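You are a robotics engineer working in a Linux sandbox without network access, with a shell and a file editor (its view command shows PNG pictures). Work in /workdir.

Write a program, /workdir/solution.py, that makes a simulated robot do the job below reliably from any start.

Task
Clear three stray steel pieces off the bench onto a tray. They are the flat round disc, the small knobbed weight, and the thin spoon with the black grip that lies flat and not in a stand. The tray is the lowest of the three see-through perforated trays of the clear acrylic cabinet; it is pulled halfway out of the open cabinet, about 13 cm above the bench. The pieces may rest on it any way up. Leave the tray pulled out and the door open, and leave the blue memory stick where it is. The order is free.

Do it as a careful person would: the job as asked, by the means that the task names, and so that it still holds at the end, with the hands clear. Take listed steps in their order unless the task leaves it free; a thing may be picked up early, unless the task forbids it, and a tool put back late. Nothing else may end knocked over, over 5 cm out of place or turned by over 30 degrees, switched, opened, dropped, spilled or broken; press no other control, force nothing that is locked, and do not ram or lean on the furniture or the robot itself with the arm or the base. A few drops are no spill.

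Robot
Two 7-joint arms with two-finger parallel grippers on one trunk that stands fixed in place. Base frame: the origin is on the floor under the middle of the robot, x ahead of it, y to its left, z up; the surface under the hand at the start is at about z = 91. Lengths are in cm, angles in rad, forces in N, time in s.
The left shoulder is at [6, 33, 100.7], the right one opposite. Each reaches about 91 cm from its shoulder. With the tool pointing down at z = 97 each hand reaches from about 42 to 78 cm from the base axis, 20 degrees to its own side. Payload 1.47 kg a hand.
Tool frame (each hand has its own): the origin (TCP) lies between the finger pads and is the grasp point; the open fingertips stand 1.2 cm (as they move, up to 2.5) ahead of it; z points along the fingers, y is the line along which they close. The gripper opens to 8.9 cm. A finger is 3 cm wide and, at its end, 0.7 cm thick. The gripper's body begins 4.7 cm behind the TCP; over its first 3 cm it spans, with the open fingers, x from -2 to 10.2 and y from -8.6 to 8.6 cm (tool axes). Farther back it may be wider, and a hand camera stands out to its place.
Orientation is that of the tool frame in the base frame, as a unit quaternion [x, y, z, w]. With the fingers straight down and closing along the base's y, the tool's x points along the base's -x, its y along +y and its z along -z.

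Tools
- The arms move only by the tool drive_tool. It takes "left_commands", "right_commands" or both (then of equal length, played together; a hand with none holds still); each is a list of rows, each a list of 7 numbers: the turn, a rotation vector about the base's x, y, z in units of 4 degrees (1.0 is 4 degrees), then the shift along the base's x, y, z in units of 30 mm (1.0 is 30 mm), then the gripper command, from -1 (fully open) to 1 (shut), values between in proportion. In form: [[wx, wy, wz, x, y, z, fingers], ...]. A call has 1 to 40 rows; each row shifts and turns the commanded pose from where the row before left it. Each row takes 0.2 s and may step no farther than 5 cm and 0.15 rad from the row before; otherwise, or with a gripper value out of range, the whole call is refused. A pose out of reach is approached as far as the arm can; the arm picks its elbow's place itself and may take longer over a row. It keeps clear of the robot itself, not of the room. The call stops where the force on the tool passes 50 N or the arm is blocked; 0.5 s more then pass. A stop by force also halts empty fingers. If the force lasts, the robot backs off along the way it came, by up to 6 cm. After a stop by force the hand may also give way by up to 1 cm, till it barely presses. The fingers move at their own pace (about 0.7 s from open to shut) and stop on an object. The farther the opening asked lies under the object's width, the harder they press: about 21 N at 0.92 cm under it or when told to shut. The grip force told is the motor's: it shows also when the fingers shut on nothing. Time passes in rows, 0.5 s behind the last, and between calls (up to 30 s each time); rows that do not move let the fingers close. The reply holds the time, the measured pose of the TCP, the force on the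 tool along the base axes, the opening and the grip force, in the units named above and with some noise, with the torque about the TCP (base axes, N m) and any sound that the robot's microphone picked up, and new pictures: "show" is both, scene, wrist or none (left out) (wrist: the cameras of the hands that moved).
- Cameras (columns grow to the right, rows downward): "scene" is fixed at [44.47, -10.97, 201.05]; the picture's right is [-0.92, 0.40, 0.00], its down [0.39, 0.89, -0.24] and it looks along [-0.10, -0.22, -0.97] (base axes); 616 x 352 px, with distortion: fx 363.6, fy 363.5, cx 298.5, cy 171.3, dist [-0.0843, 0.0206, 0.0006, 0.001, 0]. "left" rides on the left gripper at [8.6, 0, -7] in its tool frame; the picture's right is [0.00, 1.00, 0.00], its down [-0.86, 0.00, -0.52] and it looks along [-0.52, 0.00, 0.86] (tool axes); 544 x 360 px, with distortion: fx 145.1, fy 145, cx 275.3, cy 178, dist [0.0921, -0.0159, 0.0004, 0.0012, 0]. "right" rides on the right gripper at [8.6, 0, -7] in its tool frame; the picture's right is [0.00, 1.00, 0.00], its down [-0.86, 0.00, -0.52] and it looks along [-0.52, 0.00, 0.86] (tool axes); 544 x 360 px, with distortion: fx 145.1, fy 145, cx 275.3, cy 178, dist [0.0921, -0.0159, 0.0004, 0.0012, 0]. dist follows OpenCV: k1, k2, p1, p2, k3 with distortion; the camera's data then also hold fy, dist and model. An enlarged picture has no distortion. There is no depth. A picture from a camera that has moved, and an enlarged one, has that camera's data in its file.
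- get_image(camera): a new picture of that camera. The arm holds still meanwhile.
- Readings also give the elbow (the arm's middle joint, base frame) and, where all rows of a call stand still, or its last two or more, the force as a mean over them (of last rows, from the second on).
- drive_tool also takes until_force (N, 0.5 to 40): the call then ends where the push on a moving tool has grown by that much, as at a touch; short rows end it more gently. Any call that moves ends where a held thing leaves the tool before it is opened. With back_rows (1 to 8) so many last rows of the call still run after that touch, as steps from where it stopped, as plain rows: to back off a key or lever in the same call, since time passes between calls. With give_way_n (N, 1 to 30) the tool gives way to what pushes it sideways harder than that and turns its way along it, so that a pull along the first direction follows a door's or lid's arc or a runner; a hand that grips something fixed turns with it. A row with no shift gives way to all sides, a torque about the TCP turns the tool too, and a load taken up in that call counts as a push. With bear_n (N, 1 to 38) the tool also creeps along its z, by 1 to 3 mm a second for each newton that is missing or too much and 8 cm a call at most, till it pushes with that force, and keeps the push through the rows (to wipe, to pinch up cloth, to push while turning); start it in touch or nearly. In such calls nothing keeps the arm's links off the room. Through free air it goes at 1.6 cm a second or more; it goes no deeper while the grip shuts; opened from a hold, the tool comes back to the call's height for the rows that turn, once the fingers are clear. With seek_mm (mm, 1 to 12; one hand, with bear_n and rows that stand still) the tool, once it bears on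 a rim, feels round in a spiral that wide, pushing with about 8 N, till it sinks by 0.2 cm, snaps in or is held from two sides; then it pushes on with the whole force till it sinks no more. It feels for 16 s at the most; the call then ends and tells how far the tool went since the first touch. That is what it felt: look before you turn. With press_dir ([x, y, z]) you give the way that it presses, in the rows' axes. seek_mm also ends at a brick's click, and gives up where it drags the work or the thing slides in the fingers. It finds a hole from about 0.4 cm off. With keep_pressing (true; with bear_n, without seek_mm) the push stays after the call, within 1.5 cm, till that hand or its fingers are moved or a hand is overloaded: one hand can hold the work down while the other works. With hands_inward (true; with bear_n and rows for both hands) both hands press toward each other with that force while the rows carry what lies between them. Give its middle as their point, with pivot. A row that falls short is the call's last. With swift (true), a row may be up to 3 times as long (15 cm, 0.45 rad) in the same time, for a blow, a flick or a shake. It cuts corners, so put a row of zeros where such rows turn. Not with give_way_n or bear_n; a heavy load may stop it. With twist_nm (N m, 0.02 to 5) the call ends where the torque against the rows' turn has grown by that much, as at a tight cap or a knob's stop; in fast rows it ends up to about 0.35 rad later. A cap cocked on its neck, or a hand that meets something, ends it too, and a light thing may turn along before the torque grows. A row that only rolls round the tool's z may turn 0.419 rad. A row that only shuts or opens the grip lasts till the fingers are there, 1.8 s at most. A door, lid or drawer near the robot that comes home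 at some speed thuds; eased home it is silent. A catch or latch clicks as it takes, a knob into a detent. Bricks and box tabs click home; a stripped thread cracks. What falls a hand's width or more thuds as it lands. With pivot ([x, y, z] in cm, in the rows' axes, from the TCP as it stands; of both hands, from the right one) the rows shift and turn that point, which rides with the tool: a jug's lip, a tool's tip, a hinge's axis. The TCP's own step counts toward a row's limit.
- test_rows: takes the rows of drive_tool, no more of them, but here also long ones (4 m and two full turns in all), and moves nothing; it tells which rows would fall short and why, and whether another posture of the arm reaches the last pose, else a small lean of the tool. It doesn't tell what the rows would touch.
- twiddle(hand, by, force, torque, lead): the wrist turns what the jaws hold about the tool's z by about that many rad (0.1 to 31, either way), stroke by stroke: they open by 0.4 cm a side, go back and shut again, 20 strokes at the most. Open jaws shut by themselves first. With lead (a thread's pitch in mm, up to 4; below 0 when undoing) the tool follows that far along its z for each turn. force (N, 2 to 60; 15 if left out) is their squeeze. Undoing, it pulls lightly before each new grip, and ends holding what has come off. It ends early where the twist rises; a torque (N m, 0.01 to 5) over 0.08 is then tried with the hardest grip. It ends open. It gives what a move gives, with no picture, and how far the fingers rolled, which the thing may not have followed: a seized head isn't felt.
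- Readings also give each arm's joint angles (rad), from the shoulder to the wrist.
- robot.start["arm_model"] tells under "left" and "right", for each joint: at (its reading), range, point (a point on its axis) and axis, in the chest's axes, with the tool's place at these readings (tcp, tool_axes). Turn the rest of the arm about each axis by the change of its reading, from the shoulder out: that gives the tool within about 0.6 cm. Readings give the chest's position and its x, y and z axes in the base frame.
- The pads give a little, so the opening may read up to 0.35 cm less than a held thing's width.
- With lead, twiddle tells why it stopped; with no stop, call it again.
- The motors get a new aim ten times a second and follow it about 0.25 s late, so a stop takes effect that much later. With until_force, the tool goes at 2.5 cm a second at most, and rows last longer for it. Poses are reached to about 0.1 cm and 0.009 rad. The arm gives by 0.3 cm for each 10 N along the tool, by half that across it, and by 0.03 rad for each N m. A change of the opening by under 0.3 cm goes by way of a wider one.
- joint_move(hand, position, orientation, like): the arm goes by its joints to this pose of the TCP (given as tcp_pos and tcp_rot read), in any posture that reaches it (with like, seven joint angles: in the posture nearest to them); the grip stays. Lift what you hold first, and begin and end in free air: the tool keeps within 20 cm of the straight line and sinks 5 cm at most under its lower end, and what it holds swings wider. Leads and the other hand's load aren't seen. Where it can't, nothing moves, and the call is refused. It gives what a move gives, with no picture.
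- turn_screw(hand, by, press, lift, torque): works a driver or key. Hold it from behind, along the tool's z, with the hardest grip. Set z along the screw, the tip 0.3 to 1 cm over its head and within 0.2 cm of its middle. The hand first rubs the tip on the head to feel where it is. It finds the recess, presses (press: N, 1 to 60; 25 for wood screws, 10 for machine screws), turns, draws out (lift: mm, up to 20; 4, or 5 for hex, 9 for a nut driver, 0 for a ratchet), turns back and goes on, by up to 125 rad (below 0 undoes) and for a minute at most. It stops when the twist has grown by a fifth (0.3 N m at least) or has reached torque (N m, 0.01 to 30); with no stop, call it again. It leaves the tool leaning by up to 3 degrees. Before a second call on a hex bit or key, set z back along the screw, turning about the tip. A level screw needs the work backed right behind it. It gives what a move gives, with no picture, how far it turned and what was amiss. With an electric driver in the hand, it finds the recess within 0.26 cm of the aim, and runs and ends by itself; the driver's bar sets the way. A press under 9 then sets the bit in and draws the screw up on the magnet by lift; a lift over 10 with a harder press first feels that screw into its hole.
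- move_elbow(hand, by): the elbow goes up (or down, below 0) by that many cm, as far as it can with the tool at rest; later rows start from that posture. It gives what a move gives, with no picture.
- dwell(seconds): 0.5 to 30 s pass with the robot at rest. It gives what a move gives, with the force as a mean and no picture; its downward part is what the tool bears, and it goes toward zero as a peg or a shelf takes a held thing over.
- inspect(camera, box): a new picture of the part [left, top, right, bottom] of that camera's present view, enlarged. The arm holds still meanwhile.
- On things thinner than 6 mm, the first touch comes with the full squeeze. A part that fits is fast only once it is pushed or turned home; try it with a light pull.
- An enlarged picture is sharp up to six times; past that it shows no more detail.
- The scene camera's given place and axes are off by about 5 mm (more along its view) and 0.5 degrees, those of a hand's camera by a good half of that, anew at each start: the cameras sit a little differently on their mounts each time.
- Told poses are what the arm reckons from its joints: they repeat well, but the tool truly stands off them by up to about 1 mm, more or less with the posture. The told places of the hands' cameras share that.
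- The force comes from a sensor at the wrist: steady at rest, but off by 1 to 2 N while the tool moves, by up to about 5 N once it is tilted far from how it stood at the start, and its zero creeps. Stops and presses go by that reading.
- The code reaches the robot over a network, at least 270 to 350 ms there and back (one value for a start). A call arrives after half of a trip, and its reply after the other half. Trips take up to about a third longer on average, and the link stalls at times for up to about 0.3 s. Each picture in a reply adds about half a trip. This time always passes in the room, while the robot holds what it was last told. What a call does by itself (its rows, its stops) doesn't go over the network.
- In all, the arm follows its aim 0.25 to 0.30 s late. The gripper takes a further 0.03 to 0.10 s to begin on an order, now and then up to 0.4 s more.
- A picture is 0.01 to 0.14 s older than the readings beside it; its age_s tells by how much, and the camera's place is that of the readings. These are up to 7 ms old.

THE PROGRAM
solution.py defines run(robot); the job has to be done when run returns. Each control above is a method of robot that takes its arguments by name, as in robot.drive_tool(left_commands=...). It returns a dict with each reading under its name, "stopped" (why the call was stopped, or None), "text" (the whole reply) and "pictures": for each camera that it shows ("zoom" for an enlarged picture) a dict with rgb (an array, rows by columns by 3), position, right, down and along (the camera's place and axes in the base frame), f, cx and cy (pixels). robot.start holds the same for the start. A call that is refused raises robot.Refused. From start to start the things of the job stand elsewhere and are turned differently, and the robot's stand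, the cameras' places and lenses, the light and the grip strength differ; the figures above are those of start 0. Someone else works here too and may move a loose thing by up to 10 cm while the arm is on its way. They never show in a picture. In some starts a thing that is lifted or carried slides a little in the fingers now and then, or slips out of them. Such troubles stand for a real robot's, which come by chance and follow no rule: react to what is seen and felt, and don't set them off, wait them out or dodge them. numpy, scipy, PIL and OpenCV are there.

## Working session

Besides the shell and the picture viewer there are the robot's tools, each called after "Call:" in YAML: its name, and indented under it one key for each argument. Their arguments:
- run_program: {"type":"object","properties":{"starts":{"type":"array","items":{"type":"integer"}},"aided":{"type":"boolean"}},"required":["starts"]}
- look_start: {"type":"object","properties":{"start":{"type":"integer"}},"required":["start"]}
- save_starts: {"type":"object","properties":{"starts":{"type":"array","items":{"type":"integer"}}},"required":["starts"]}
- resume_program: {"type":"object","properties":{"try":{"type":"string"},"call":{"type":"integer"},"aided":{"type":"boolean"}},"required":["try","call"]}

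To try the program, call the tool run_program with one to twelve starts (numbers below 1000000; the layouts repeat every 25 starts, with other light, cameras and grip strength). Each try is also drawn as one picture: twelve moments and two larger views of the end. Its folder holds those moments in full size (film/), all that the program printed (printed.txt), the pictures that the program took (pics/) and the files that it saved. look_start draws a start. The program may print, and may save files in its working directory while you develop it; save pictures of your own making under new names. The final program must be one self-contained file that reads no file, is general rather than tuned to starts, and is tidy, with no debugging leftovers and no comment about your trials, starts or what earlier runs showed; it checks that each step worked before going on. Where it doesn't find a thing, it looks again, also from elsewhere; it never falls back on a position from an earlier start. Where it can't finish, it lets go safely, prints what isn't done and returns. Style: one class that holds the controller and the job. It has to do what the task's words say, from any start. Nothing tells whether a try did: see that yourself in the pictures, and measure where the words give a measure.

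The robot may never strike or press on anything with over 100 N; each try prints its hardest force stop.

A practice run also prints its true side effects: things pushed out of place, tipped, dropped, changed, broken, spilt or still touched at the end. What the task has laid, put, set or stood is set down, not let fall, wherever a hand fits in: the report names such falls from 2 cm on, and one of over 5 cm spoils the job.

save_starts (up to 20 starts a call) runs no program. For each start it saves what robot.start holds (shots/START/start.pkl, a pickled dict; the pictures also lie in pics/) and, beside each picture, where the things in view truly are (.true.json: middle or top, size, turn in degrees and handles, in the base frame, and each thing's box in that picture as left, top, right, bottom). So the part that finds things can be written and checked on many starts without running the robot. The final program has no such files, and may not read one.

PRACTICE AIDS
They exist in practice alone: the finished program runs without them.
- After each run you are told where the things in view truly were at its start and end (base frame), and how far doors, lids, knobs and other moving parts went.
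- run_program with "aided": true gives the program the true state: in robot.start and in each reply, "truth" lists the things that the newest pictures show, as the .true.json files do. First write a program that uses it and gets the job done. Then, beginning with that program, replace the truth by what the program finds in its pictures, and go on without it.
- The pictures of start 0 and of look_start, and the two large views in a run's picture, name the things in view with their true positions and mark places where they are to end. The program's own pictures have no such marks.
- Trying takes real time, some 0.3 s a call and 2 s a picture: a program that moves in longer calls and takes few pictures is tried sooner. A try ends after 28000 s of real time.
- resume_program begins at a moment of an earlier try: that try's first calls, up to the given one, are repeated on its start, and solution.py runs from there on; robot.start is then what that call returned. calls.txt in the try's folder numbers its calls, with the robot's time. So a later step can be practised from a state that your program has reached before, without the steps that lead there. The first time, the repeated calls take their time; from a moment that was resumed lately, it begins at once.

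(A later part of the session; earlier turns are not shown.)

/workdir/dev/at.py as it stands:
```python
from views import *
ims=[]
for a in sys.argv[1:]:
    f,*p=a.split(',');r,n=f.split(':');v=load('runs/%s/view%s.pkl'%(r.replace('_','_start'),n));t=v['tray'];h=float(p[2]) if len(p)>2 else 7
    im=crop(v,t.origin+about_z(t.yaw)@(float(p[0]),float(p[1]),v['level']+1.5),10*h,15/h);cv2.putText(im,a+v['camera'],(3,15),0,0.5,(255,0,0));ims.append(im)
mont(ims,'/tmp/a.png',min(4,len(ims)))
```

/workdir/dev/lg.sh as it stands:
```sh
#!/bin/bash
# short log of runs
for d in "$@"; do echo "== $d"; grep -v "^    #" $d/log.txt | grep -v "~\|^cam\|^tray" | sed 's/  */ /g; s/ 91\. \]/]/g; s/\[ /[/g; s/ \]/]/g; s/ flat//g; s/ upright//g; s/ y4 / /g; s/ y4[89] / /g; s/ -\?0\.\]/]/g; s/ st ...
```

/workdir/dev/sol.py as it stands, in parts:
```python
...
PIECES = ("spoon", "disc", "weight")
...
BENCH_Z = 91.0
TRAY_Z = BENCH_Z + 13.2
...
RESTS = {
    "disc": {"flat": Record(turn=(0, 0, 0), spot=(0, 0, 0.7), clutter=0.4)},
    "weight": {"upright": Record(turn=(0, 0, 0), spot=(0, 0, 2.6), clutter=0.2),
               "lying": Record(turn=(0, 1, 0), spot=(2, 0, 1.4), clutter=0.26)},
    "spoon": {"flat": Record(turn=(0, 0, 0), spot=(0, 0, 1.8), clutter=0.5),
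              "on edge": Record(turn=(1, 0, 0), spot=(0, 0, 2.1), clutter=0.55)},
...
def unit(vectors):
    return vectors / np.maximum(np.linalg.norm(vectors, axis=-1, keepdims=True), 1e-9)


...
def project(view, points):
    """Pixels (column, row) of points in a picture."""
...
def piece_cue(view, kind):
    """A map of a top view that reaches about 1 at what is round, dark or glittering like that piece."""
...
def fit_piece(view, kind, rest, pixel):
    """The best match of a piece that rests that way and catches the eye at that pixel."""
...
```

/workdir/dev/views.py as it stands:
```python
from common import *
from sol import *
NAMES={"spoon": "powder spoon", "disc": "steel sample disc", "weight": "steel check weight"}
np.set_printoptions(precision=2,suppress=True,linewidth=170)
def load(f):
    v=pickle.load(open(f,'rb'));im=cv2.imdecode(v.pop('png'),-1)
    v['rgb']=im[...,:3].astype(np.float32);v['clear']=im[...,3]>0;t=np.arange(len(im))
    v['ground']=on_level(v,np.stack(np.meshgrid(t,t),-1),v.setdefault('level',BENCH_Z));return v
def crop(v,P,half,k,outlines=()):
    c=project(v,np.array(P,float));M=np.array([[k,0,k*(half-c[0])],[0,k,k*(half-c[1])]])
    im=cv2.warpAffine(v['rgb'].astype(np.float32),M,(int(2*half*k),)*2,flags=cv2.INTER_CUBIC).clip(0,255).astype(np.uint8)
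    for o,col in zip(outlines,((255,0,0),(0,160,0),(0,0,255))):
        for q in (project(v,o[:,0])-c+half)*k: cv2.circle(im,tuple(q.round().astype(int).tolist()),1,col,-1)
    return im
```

```bash
cd /workdir; dev/lg.sh runs/022_start125; dev/lg.sh runs/022_start131 | cut -c1-220 | head -60
```

```text
== runs/022_start125
v1 v2 v3 refined 0.63 [0.39 0.06] shelf [17.35 -0.15 104.2] -48.7
identify 5s spoon [-12.2 -1.5] y93 s0.15 err[-0.2 0.3] | disc [-20.4 34.2] s0.51 err[-0.1 0.2] | weight [0.2 8.3] s0.29 err[-0.1 0.2]
v4 close disc [-20.4 34.1] s0.40 err[-0.2 0.]
pick disc right w5.0/7.8 cost 1.7 h64>15 t30
v5 close disc [7.3 3.1 104.2] s0.15 err[-0.2 0.2]
v6 close spoon [-11.9 -1.4] y93 s0.33 err[0. 0.2]
pick spoon right w3.2/6.0 cost 2.8 h-86>-180 t0
v7 close spoon [7.2 13.1 104.2] y0 s0.29 err[0. -0.2]
v8 TROUBLE the weight isn't where it seemed to be
v9 v10 refined 0.61 [0.45 0.11] shelf [17.35 -0.2 104.2] -48.8
identify 8s spoon [6.9 13.2 104.2] y0 s0.62 err[-0. 0.1] | disc [7.4 3.3 104.2] s0.61 err[0.1 0.3] | weight [0.2 8.2] s0.15 err[-0. 0.3]
v11 TROUBLE the weight isn't where it seemed to be
v12 v13 refined 0.62 [0.45 0.11] shelf [17.35 -0.2 104.2] -48.8
identify 8s spoon [6.9 13.2 104.2] y0 s0.61 err[-0. 0.1] | disc [7.3 3.2 104.2] s0.68 err[-0. 0.3] | weight [0.2 8.3] s0.13 err[-0. 0.3]
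v14 TROUBLE the weight isn't where it seemed to be
v15 v16 refined 0.62 [0.45 0.11] shelf [17.35 -0.2 104.2] -48.8
identify 8s spoon [6.9 13.2 104.2] y0 s0.62 err[-0. 0.1] | disc [7.3 3.2 104.2] s0.66 err[-0. 0.3] | weight [2.7 5.5 104.2] s0.13 err[-0.4 -3.4 13.2]
v17 identify 6s spoon [6.9 13.2 104.2] y0 s0.63 err[-0. 0.1] | disc [7.2 3.3 104.2] s1.02 err[-0. 0.5] | weight [0.2 8.2] s0.13 err[-0. 0.2]
v18 close weight [0.4 8.] s0.25 err[-0.1 -0.1]
pick weight right w2.2/5.0 cost 2.1 h-176>150 t-45
v19 TROUBLE the hand's camera doesn't make out the weight on the tray
v20 v21 refined 0.63 [0.5 0.11] shelf [17.31 -0.22 104.2] -48.9
identify 8s spoon [6.9 13.1 104.2] y0 s0.61 err[-0. 0.1] | disc [7.2 3.2 104.2] s0.72 err[-0. 0.4] | weight [7.2 -4.3 104.2] s0.66 err[0. 0.2]
end real 564 cpu 114 sim 362
== runs/022_start131
v1 v2  from [0.68 0.4 0.01 1.17 -0.48 0.98 0.75] like [0.21 -0.08 0. 1.4 -0.24 1.52 1.03] got [0.41 -0.08 -0.18 1.4 -0.26 1.52 1.04]
v3 refined 0.62 [-0.66 -0.24] shelf [16.88 0.13 104.2] -3.9
identify 6s spoon [-12. -1.5] y93 s0.58 err[0.2 -0.1] | disc [-1.8 22.2] y3 s0.60 err[0.4 -0.2] | weight [1.8 4.4] y3 s0.03 err[-1. -0.8]
v4 identify 4s spoon [-12. -1.5] y93 s0.62 err[0.2 -0.1] | disc [-1.8 22.2] y3 s1.09 err[0.4 -0.2] | weight [1.8 4.4] y3 s0.05 err[-1. -0.8]
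 from [0.07 -0.07 0.07 1.57 -0.02 1.3 0.08] like [0.4 -0.04 0.05 1.84 -0.68 0.94 0.9] got [0.18 -0.04 0.27 1.84 -0.66 0.93 0.89]
 from [0.18 -0.04 0.27 1.84 -0.66 0.93 0.89] like [0.73 -0. 0.02 2.11 -1.34 0.58 1.71] got [0.32 -0. 0.43 2.11 -1.33 0.58 1.7]
TROUBLE survey the left arm took another posture
v5 v6 refined 0.72 [-0.72 -0.07] shelf [16.94 -0.03 104.2] -3.9
identify 7s spoon [-12.1 -1.7] y94 s0.63 err[0.1 -0.1] | disc [-1.9 22.2] y3 s0.98 err[0.3 -0.] | weight [1.8 4.5] y3 s0.04 err[-1. -0.5]
v7 identify 4s spoon [-12.1 -1.7] y94 s0.66 err[0.1 -0.1] | disc [-1.9 22.2] y3 s1.48 err[0.3 -0.] | weight [2.9 4.9] y3 s0.10 err[0.1 -0.3]
 from [0.03 -0.09 0.11 1.59 -0.02 1.28 0.08] like [0.38 -0.05 0.06 1.85 -0.68 0.93 0.89] got [0.13 -0.05 0.31 1.85 -0.66 0.93 0.89]
 from [0.13 -0.05 0.31 1.85 -0.66 0.93 0.89] like [0.73 -0.01 0.02 2.12 -1.34 0.58 1.71] got [0.27 -0.01 0.48 2.12 -1.34 0.57 1.72]
TROUBLE survey the left arm took another posture
v8 v9 refined 0.71 [-0.66 -0.07] shelf [16.89 -0.07 104.2] -3.8
identify 7s spoon [-12.1 -1.7] y93 s0.64 err[0.1 -0.1] | disc [-1.8 22.2] y3 s0.95 err[0.4 -0.] | weight [1.8 4.6] y3 s0.02 err[-1. -0.5]
v10 identify 4s spoon [-12.1 -1.7] y93 s0.67 err[0.1 -0.1] | disc [-1.8 22.2] y3 s1.45 err[0.4 -0.] | weight [2.8 4.8] y3 s0.10 err[0.1 -0.3]
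 from [0.03 -0.08 0.11 1.58 -0.02 1.29 0.08] like [0.38 -0.04 0.07 1.85 -0.68 0.94 0.89] got [0.13 -0.05 0.31 1.85 -0.66 0.93 0.89]
 from [0.13 -0.05 0.31 1.85 -0.66 0.93 0.89] like [0.73 -0. 0.02 2.11 -1.34 0.58 1.71] got [0.27 0. 0.48 2.11 -1.34 0.58 1.71]
TROUBLE survey the left arm took another posture
v11 v12 refined 0.71 [-0.66 -0.07] shelf [16.89 -0.04 104.2] -3.9
identify 7s spoon [-12.1 -1.7] y94 s0.63 err[0.1 -0.1] | disc [-1.9 22.2] y3 s0.89 err[0.4 -0.] | weight [1.8 4.5] y3 s0.05 err[-1. -0.6]
v13 identify 4s spoon [-12.1 -1.7] y94 s0.65 err[0.1 -0.1] | disc [-1.9 22.2] y3 s1.38 err[0.4 -0.] | weight [1.8 4.5] y3 s0.08 err[-1. -0.6]
 from [0.03 -0.07 0.12 1.57 -0.02 1.3 0.08] like [0.38 -0.04 0.07 1.84 -0.68 0.94 0.89] got [0.13 -0.04 0.31 1.84 -0.67 0.94 0.89]
 from [0.13 -0.04 0.31 1.84 -0.67 0.94 0.89] like [0.73 -0. 0.02 2.12 -1.34 0.58 1.71] got [0.28 -0. 0.47 2.12 -1.34 0.58 1.71]
TROUBLE survey the left arm took another posture
v14 v15 refined 0.72 [-0.66 -0.07] shelf [16.89 -0.07 104.2] -3.8
identify 7s spoon [-12.1 -1.7] y94 s0.63 err[0.2 -0.1] | disc [-1.8 22.2] y3 s0.93 err[0.4 -0.] | weight [1.8 4.5] y3 s0.04 err[-1. -0.5]
v16 identify 4s spoon [-12.1 -1.7] y94 s0.65 err[0.2 -0.1] | disc [-1.8 22.2] y3 s1.46 err[0.4 -0.] | weight [2.8 4.7] y3 s0.11 err[0. -0.4]
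 from [0.03 -0.08 0.11 1.58 -0.02 1.29 0.08] like [0.38 -0.04 0.07 1.85 -0.68 0.94 0.89] got [0.13 -0.04 0.31 1.85 -0.66 0.93 0.89]
 from [0.13 -0.04 0.31 1.85 -0.66 0.93 0.89] like [0.73 -0. 0.02 2.11 -1.34 0.58 1.71] got [0.27 -0. 0.47 2.11 -1.33 0.58 1.7]
TROUBLE survey the left arm took another posture
v17 v18 refined 0.71 [-0.66 -0.13] shelf [16.88 -0.01 104.2] -3.8
identify 8s spoon [-12.1 -1.6] y93 s0.62 err[0.2 -0.1] | disc [-1.8 22.2] y3 s0.97 err[0.4 -0.1] | weight [1.8 4.5] y3 s0.05 err[-1. -0.6]
v19 identify 4s spoon [-12.1 -1.6] y93 s0.66 err[0.2 -0.1] | disc [-1.8 22.2] y3 s1.47 err[0.4 -0.1] | weight [2.8 4.9] y3 s0.12 err[0. -0.2]
 from [0.03 -0.08 0.11 1.58 -0.02 1.29 0.08] like [0.38 -0.04 0.07 1.85 -0.68 0.93 0.9] got [0.13 -0.04 0.31 1.85 -0.67 0.93 0.89]
 from [0.13 -0.04 0.31 1.85 -0.67 0.93 0.89] like [0.73 -0. 0.02 2.11 -1.34 0.58 1.71] got [0.28 0. 0.47 2.11 -1.33 0.58 1.71]
TROUBLE survey the left arm took another posture
v20 v21 refined 0.71 [-0.72 -0.07] shelf [16.94 -0.03 104.2] -3.9
identify 7s spoon [-12.1 -1.7] y94 s0.62 err[0.1 -0.1] | disc [-1.9 22.2] y3 s0.92 err[0.4 -0.] | weight [1.8 4.5] y3 s0.04 err[-1. -0.6]
v22 identify 4s spoon [-12.1 -1.7] y94 s0.63 err[0.1 -0.1] | disc [-1.9 22.2] y3 s1.41 err[0.4 -0.] | weight [1.8 4.5] y3 s0.07 err[-1. -0.6]
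 from [0.03 -0.08 0.12 1.59 -0.02 1.28 0.08] like [0.38 -0.04 0.07 1.85 -0.68 0.93 0.89] got [0.13 -0.05 0.31 1.85 -0.66 0.93 0.88]
 from [0.13 -0.05 0.31 1.85 -0.66 0.93 0.88] like [0.73 -0.01 0.02 2.12 -1.34 0.58 1.71] got [0.27 -0.01 0.48 2.12 -1.33 0.58 1.7]
TROUBLE survey the left arm took another posture
v23 v24 refined 0.71 [-0.72 -0.07] shelf [16.94 -0.03 104.2] -3.9
identify 7s spoon [-12.1 -1.7] y94 s0.61 err[0.1 -0.1] | disc [-1.9 22.2] y3 s0.92 err[0.3 -0.] | weight [1.8 4.5] y3 s0.05 err[-1. -0.5]
v25 identify 4s spoon [-12.1 -1.7] y94 s0.66 err[0.1 -0.1] | disc [-1.9 22.2] y3 s1.41 err[0.3 -0.] | weight [2.8 4.8] y3 s0.11 err[0. -0.3]
 from [0.03 -0.08 0.11 1.58 -0.02 1.29 0.08] like [0.38 -0.04 0.07 1.85 -0.68 0.93 0.89] got [0.13 -0.04 0.31 1.85 -0.67 0.93 0.89]
 from [0.13 -0.04 0.31 1.85 -0.67 0.93 0.89] like [0.73 -0.01 0.02 2.12 -1.34 0.58 1.71] got [0.27 -0. 0.48 2.12 -1.34 0.58 1.71]
TROUBLE survey the left arm took another posture
v26 v27 refined 0.71 [-0.72 -0.07] shelf [16.94 -0.06 104.2] -3.8
identify 7s spoon [-12.1 -1.7] y93 s0.62 err[0.1 -0.1] | disc [-1.8 22.2] y3 s0.92 err[0.3 -0.] | weight [1.8 4.5] y3 s0.05 err[-1. -0.5]
v28 identify 4s spoon [-12.1 -1.7] y93 s0.67 err[0.1 -0.1] | disc [-1.8 22.2] y3 s1.41 err[0.3 -0.] | weight [2.9 5.] y3 s0.11 err[0.1 -0.2]
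 from [0.04 -0.08 0.11 1.58 -0.02 1.29 0.09] like [0.38 -0.04 0.06 1.85 -0.68 0.94 0.9] got [0.13 -0.04 0.31 1.85 -0.66 0.93 0.89]
 from [0.13 -0.04 0.31 1.85 -0.66 0.93 0.89] like [0.73 -0. 0.02 2.12 -1.34 0.58 1.71] got [0.28 -0. 0.47 2.11 -1.33 0.58 1.7]
TROUBLE survey the left arm took another posture
v29 v30 refined 0.72 [-0.72 -0.13] shelf [16.94 -0.01 104.2] -3.8
identify 7s spoon [-12.1 -1.6] y93 s0.62 err[0.1 -0.1] | disc [-1.8 22.2] y3 s0.96 err[0.4 -0.1] | weight [1.8 4.5] y3 s0.04 err[-1. -0.6]
v31 identify 4s spoon [-12.1 -1.6] y93 s0.67 err[0.1 -0.1] | disc [-1.8 22.2] y3 s1.48 err[0.4 -0.1] | weight [2.9 4.9] y3 s0.13 err[0.1 -0.3]
 from [0.03 -0.08 0.12 1.58 -0.02 1.29 0.09] like [0.32 0.02 -0.04 1.81 -0.49 0.93 0.75] got [0.08 0.02 0.21 1.8 -0.49 0.93 0.76]
```

```bash
cd /workdir
export OMP_NUM_THREADS=1 OPENBLAS_NUM_THREADS=1; PYTHONPATH=dev python dev/at.py 022_125:08a,0.3,8.1 022_125:11a,0.3,8.1 022_125:14a,0.3,8.1 022_125:18a,0.3,8.1 022_125:19a,7.2,-4.3 022_125:02a,0.3,8.1 022_125:03a,0.3,8.1 022_125:17a,0.3,8.1 022_131:02a,2.9,5 022_131:03a,2.9,5 022_131:04a,2.9,5 022_131:05a,2.9,5
```

```text
Traceback (most recent call last):
  File "/workdir/dev/at.py", line 1, in <module>
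    from views import *
  File "/workdir/dev/views.py", line 1, in <module>
    from common import *
  File "/workdir/dev/common.py", line 2, in <module>
    import numpy as np, cv2
ModuleNotFoundError: No module named 'cv2'
```

View /tmp/a.png

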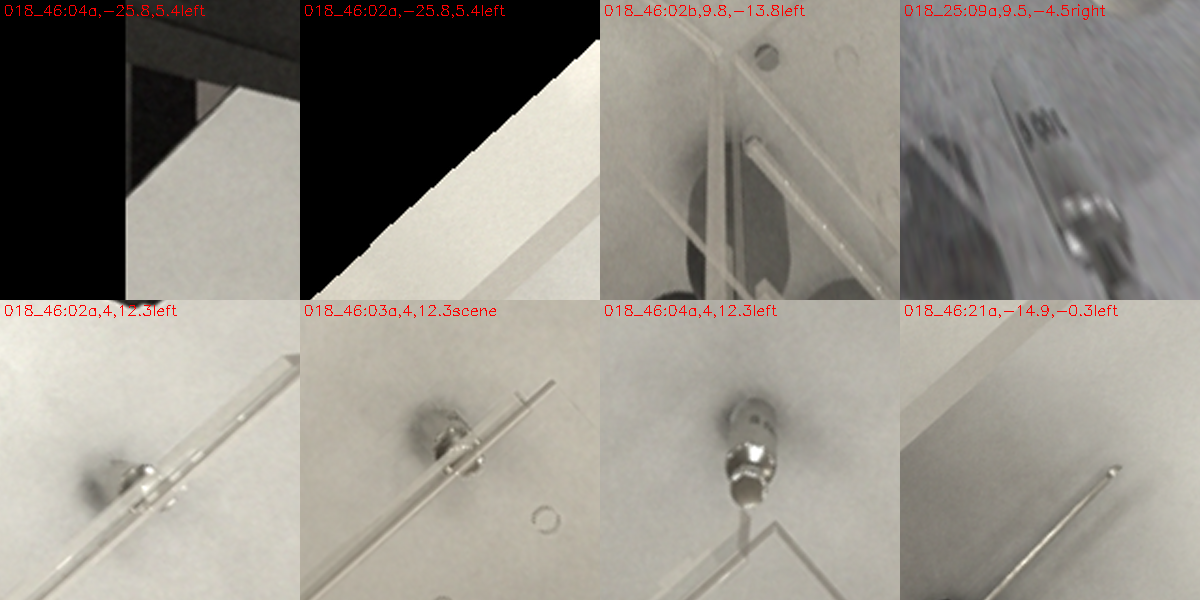

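```bash
cd /workdir; export OMP_NUM_THREADS=1 OPENBLAS_NUM_THREADS=1; python dev/at.py 022_125:08a,0.3,8.1 022_125:11a,0.3,8.1 022_125:14a,0.3,8.1 022_125:18a,0.3,8.1 022_125:19a,7.2,-4.3 022_125:02a,0.3,8.1 022_125:03a,0.3,8.1 022_125:17a,0.3,8.1 022_131:02a,2.9,5 022_131:03a,2.9,5 022_131:04a,2.9,5 022_131:05a,2.9,5 && cp /tmp/a.png /tmp/b.png
```

```text
(no output)
```

View /tmp/b.png

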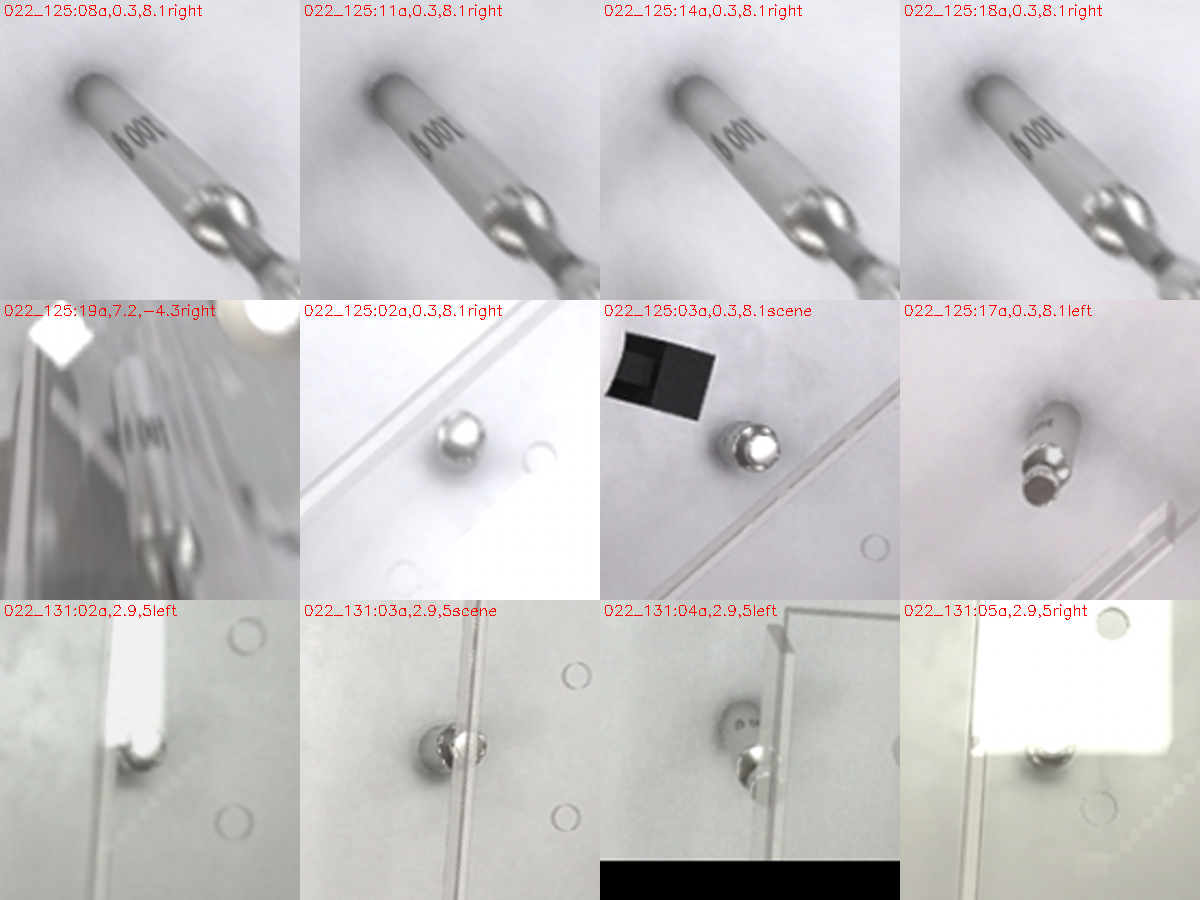

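```bash
cd /workdir; export OMP_NUM_THREADS=1 OPENBLAS_NUM_THREADS=1; nproc; cat > dev/h1.py <<'EOF'
from views import *
import glob
from multiprocessing import Pool
def one(f):
    v=load(f);out=[]
    if v.get('cuts')!=1 or not v.get('truth'): return out
    mid=v['ground'][len(v['ground'])//2,len(v['ground'])//2]
    for kind in PIECES:
        t=v['truth'].get(NAMES[kind])
        if not t: continue
        c=np.array(t['centre'])
        if np.linalg.norm((c-mid)[:2])>2 or abs(c[2]-v['level']-1)>2: continue
        if kind=='spoon' or (kind=='weight' and c[2]-v['level']<1.7): continue
        rest='flat' if kind=='disc' else 'upright'
        o=np.r_[mid[:2],v['level']];pix=project(v,o+RESTS[kind][rest].spot)
        cue=piece_cue(v,kind);x,y=pix.astype(int);cm=cue[max(y-15,0):y+15,max(x-15,0):x+15]
        p=fit_piece(v,kind,rest,pix)
        elev=np.degrees(np.arcsin(unit(v['position']-o)[2]))
        false=[]
        for d in ((6,0),(-6,0),(0,6),(0,-6)):
            q=fit_piece(v,kind,rest,project(v,o+(*d,0)+RESTS[kind][rest].spot));false.append(q.score)
        out.append((f[5:],kind,v['level'],elev,cm.max() if cm.size else -1,p.score,np.linalg.norm((p.origin-c)[:2]),max(false)))
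    return out
fs=sorted(glob.glob('runs/01[1238]_*/view*a.pkl')+glob.glob('runs/022_*/view*a.pkl'))
with Pool(4) as P: R=sum(P.map(one,fs,4),[])
pickle.dump(R,open('/tmp/h1.pkl','wb'))
for kind in('weight','disc'):
  for lv in(BENCH_Z,TRAY_Z):
    r=[x for x in R if x[1]==kind and x[2]==lv];a=np.array([x[3:] for x in r])
    print(kind,lv,len(r));print(np.percentile(a,[0,5,25,50,95,100],axis=0))
    for x in r:
        if x[4]<1.0 or x[5]<0.1: print('  ',x[0],np.array(x[3:]))
EOF
python dev/h1.py
```

```text
1
weight 91.0 32
[[25.58  0.62  0.13  0.03 -0.23]
 [25.67  0.65  0.18  0.05 -0.21]
 [49.41  0.98  0.24  0.09 -0.18]
 [69.75  1.42  0.27  0.16 -0.14]
 [87.59  2.14  0.38  0.37  0.1 ]
 [88.08  2.3   0.46  0.54  0.18]]
   013_start14/view15a.pkl [26.51  0.83  0.16  0.07 -0.13]
   013_start19/view04a.pkl [74.47  0.95  0.36  0.21  0.02]
   018_start25/view08a.pkl [25.79  0.8   0.21  0.05 -0.23]
   018_start47/view04a.pkl [74.63  0.94  0.28  0.39 -0.05]
   018_start48/view04a.pkl [87.35  0.99  0.46  0.18 -0.  ]
   022_start125/view08a.pkl [25.59  0.65  0.27  0.07 -0.19]
   022_start125/view11a.pkl [25.58  0.62  0.25  0.06 -0.18]
   022_start125/view14a.pkl [25.79  0.65  0.26  0.2  -0.2 ]
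   022_start125/view18a.pkl [25.73  0.8   0.26  0.03 -0.2 ]
weight 104.2 28
[[25.54  0.4  -0.16  0.01 -0.2 ]
 [25.94  0.85 -0.12  0.03 -0.19]
 [56.52  1.34  0.19  0.13 -0.15]
 [73.87  1.53  0.25  0.17 -0.12]
 [87.85  2.23  0.38  0.37  0.05]
 [88.26  2.36  0.42  0.58  0.32]]
   013_start14/view16a.pkl [26.38  0.81 -0.13  0.58 -0.17]
   018_start25/view09a.pkl [25.7   0.93 -0.1   0.25 -0.2 ]
   022_start125/view19a.pkl [25.54  0.4  -0.16  0.15 -0.19]
disc 91.0 52
[[38.82  0.   -0.4   0.07 -0.4 ]
 [62.    1.9   0.34  0.1  -0.31]
 [74.34  2.05  0.41  0.12 -0.29]
 [74.77  2.15  0.44  0.17 -0.28]
 [89.29  2.32  0.5   0.35 -0.19]
 [89.37  2.4   0.53  1.82 -0.15]]
   012_start2/view15a.pkl [89.02  0.   -0.4   1.82 -0.4 ]
disc 104.2 27
[[39.03  1.13  0.09  0.04 -0.27]
 [44.85  1.44  0.19  0.05 -0.26]
 [74.21  1.8   0.33  0.12 -0.19]
 [74.88  2.04  0.4   0.14 -0.15]
 [89.32  2.21  0.5   0.34 -0.05]
 [89.36  2.31  0.52  0.38 -0.01]]
   013_start11/view14a.pkl [39.03  1.13  0.09  0.16 -0.27]
```

```bash
cd /workdir; for k in spoon disc weight; do echo $k; cat runs/01[389]_*/log.txt runs/022*/log.txt | grep "^identify" | tr '|' '\n' | grep "$k" | grep "104.2" | sed 's/.* s\([0-9.]*\) .*/\1/' | sort -n | head -14 | tr '\n' ' '; echo; done
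```

```text
spoon
0.38 0.39 0.47 0.53 0.54 0.60 0.61 0.61 0.62 0.62 0.63 0.63 0.63 0.64 
disc
0.61 0.66 0.68 0.72 0.74 0.76 0.77 0.77 0.82 0.87 0.87 0.89 0.89 0.92 
weight
0.04 0.07 0.13 0.36 0.41 0.53 0.57 0.59 0.63 0.64 0.65 0.66 0.67 0.67 
```

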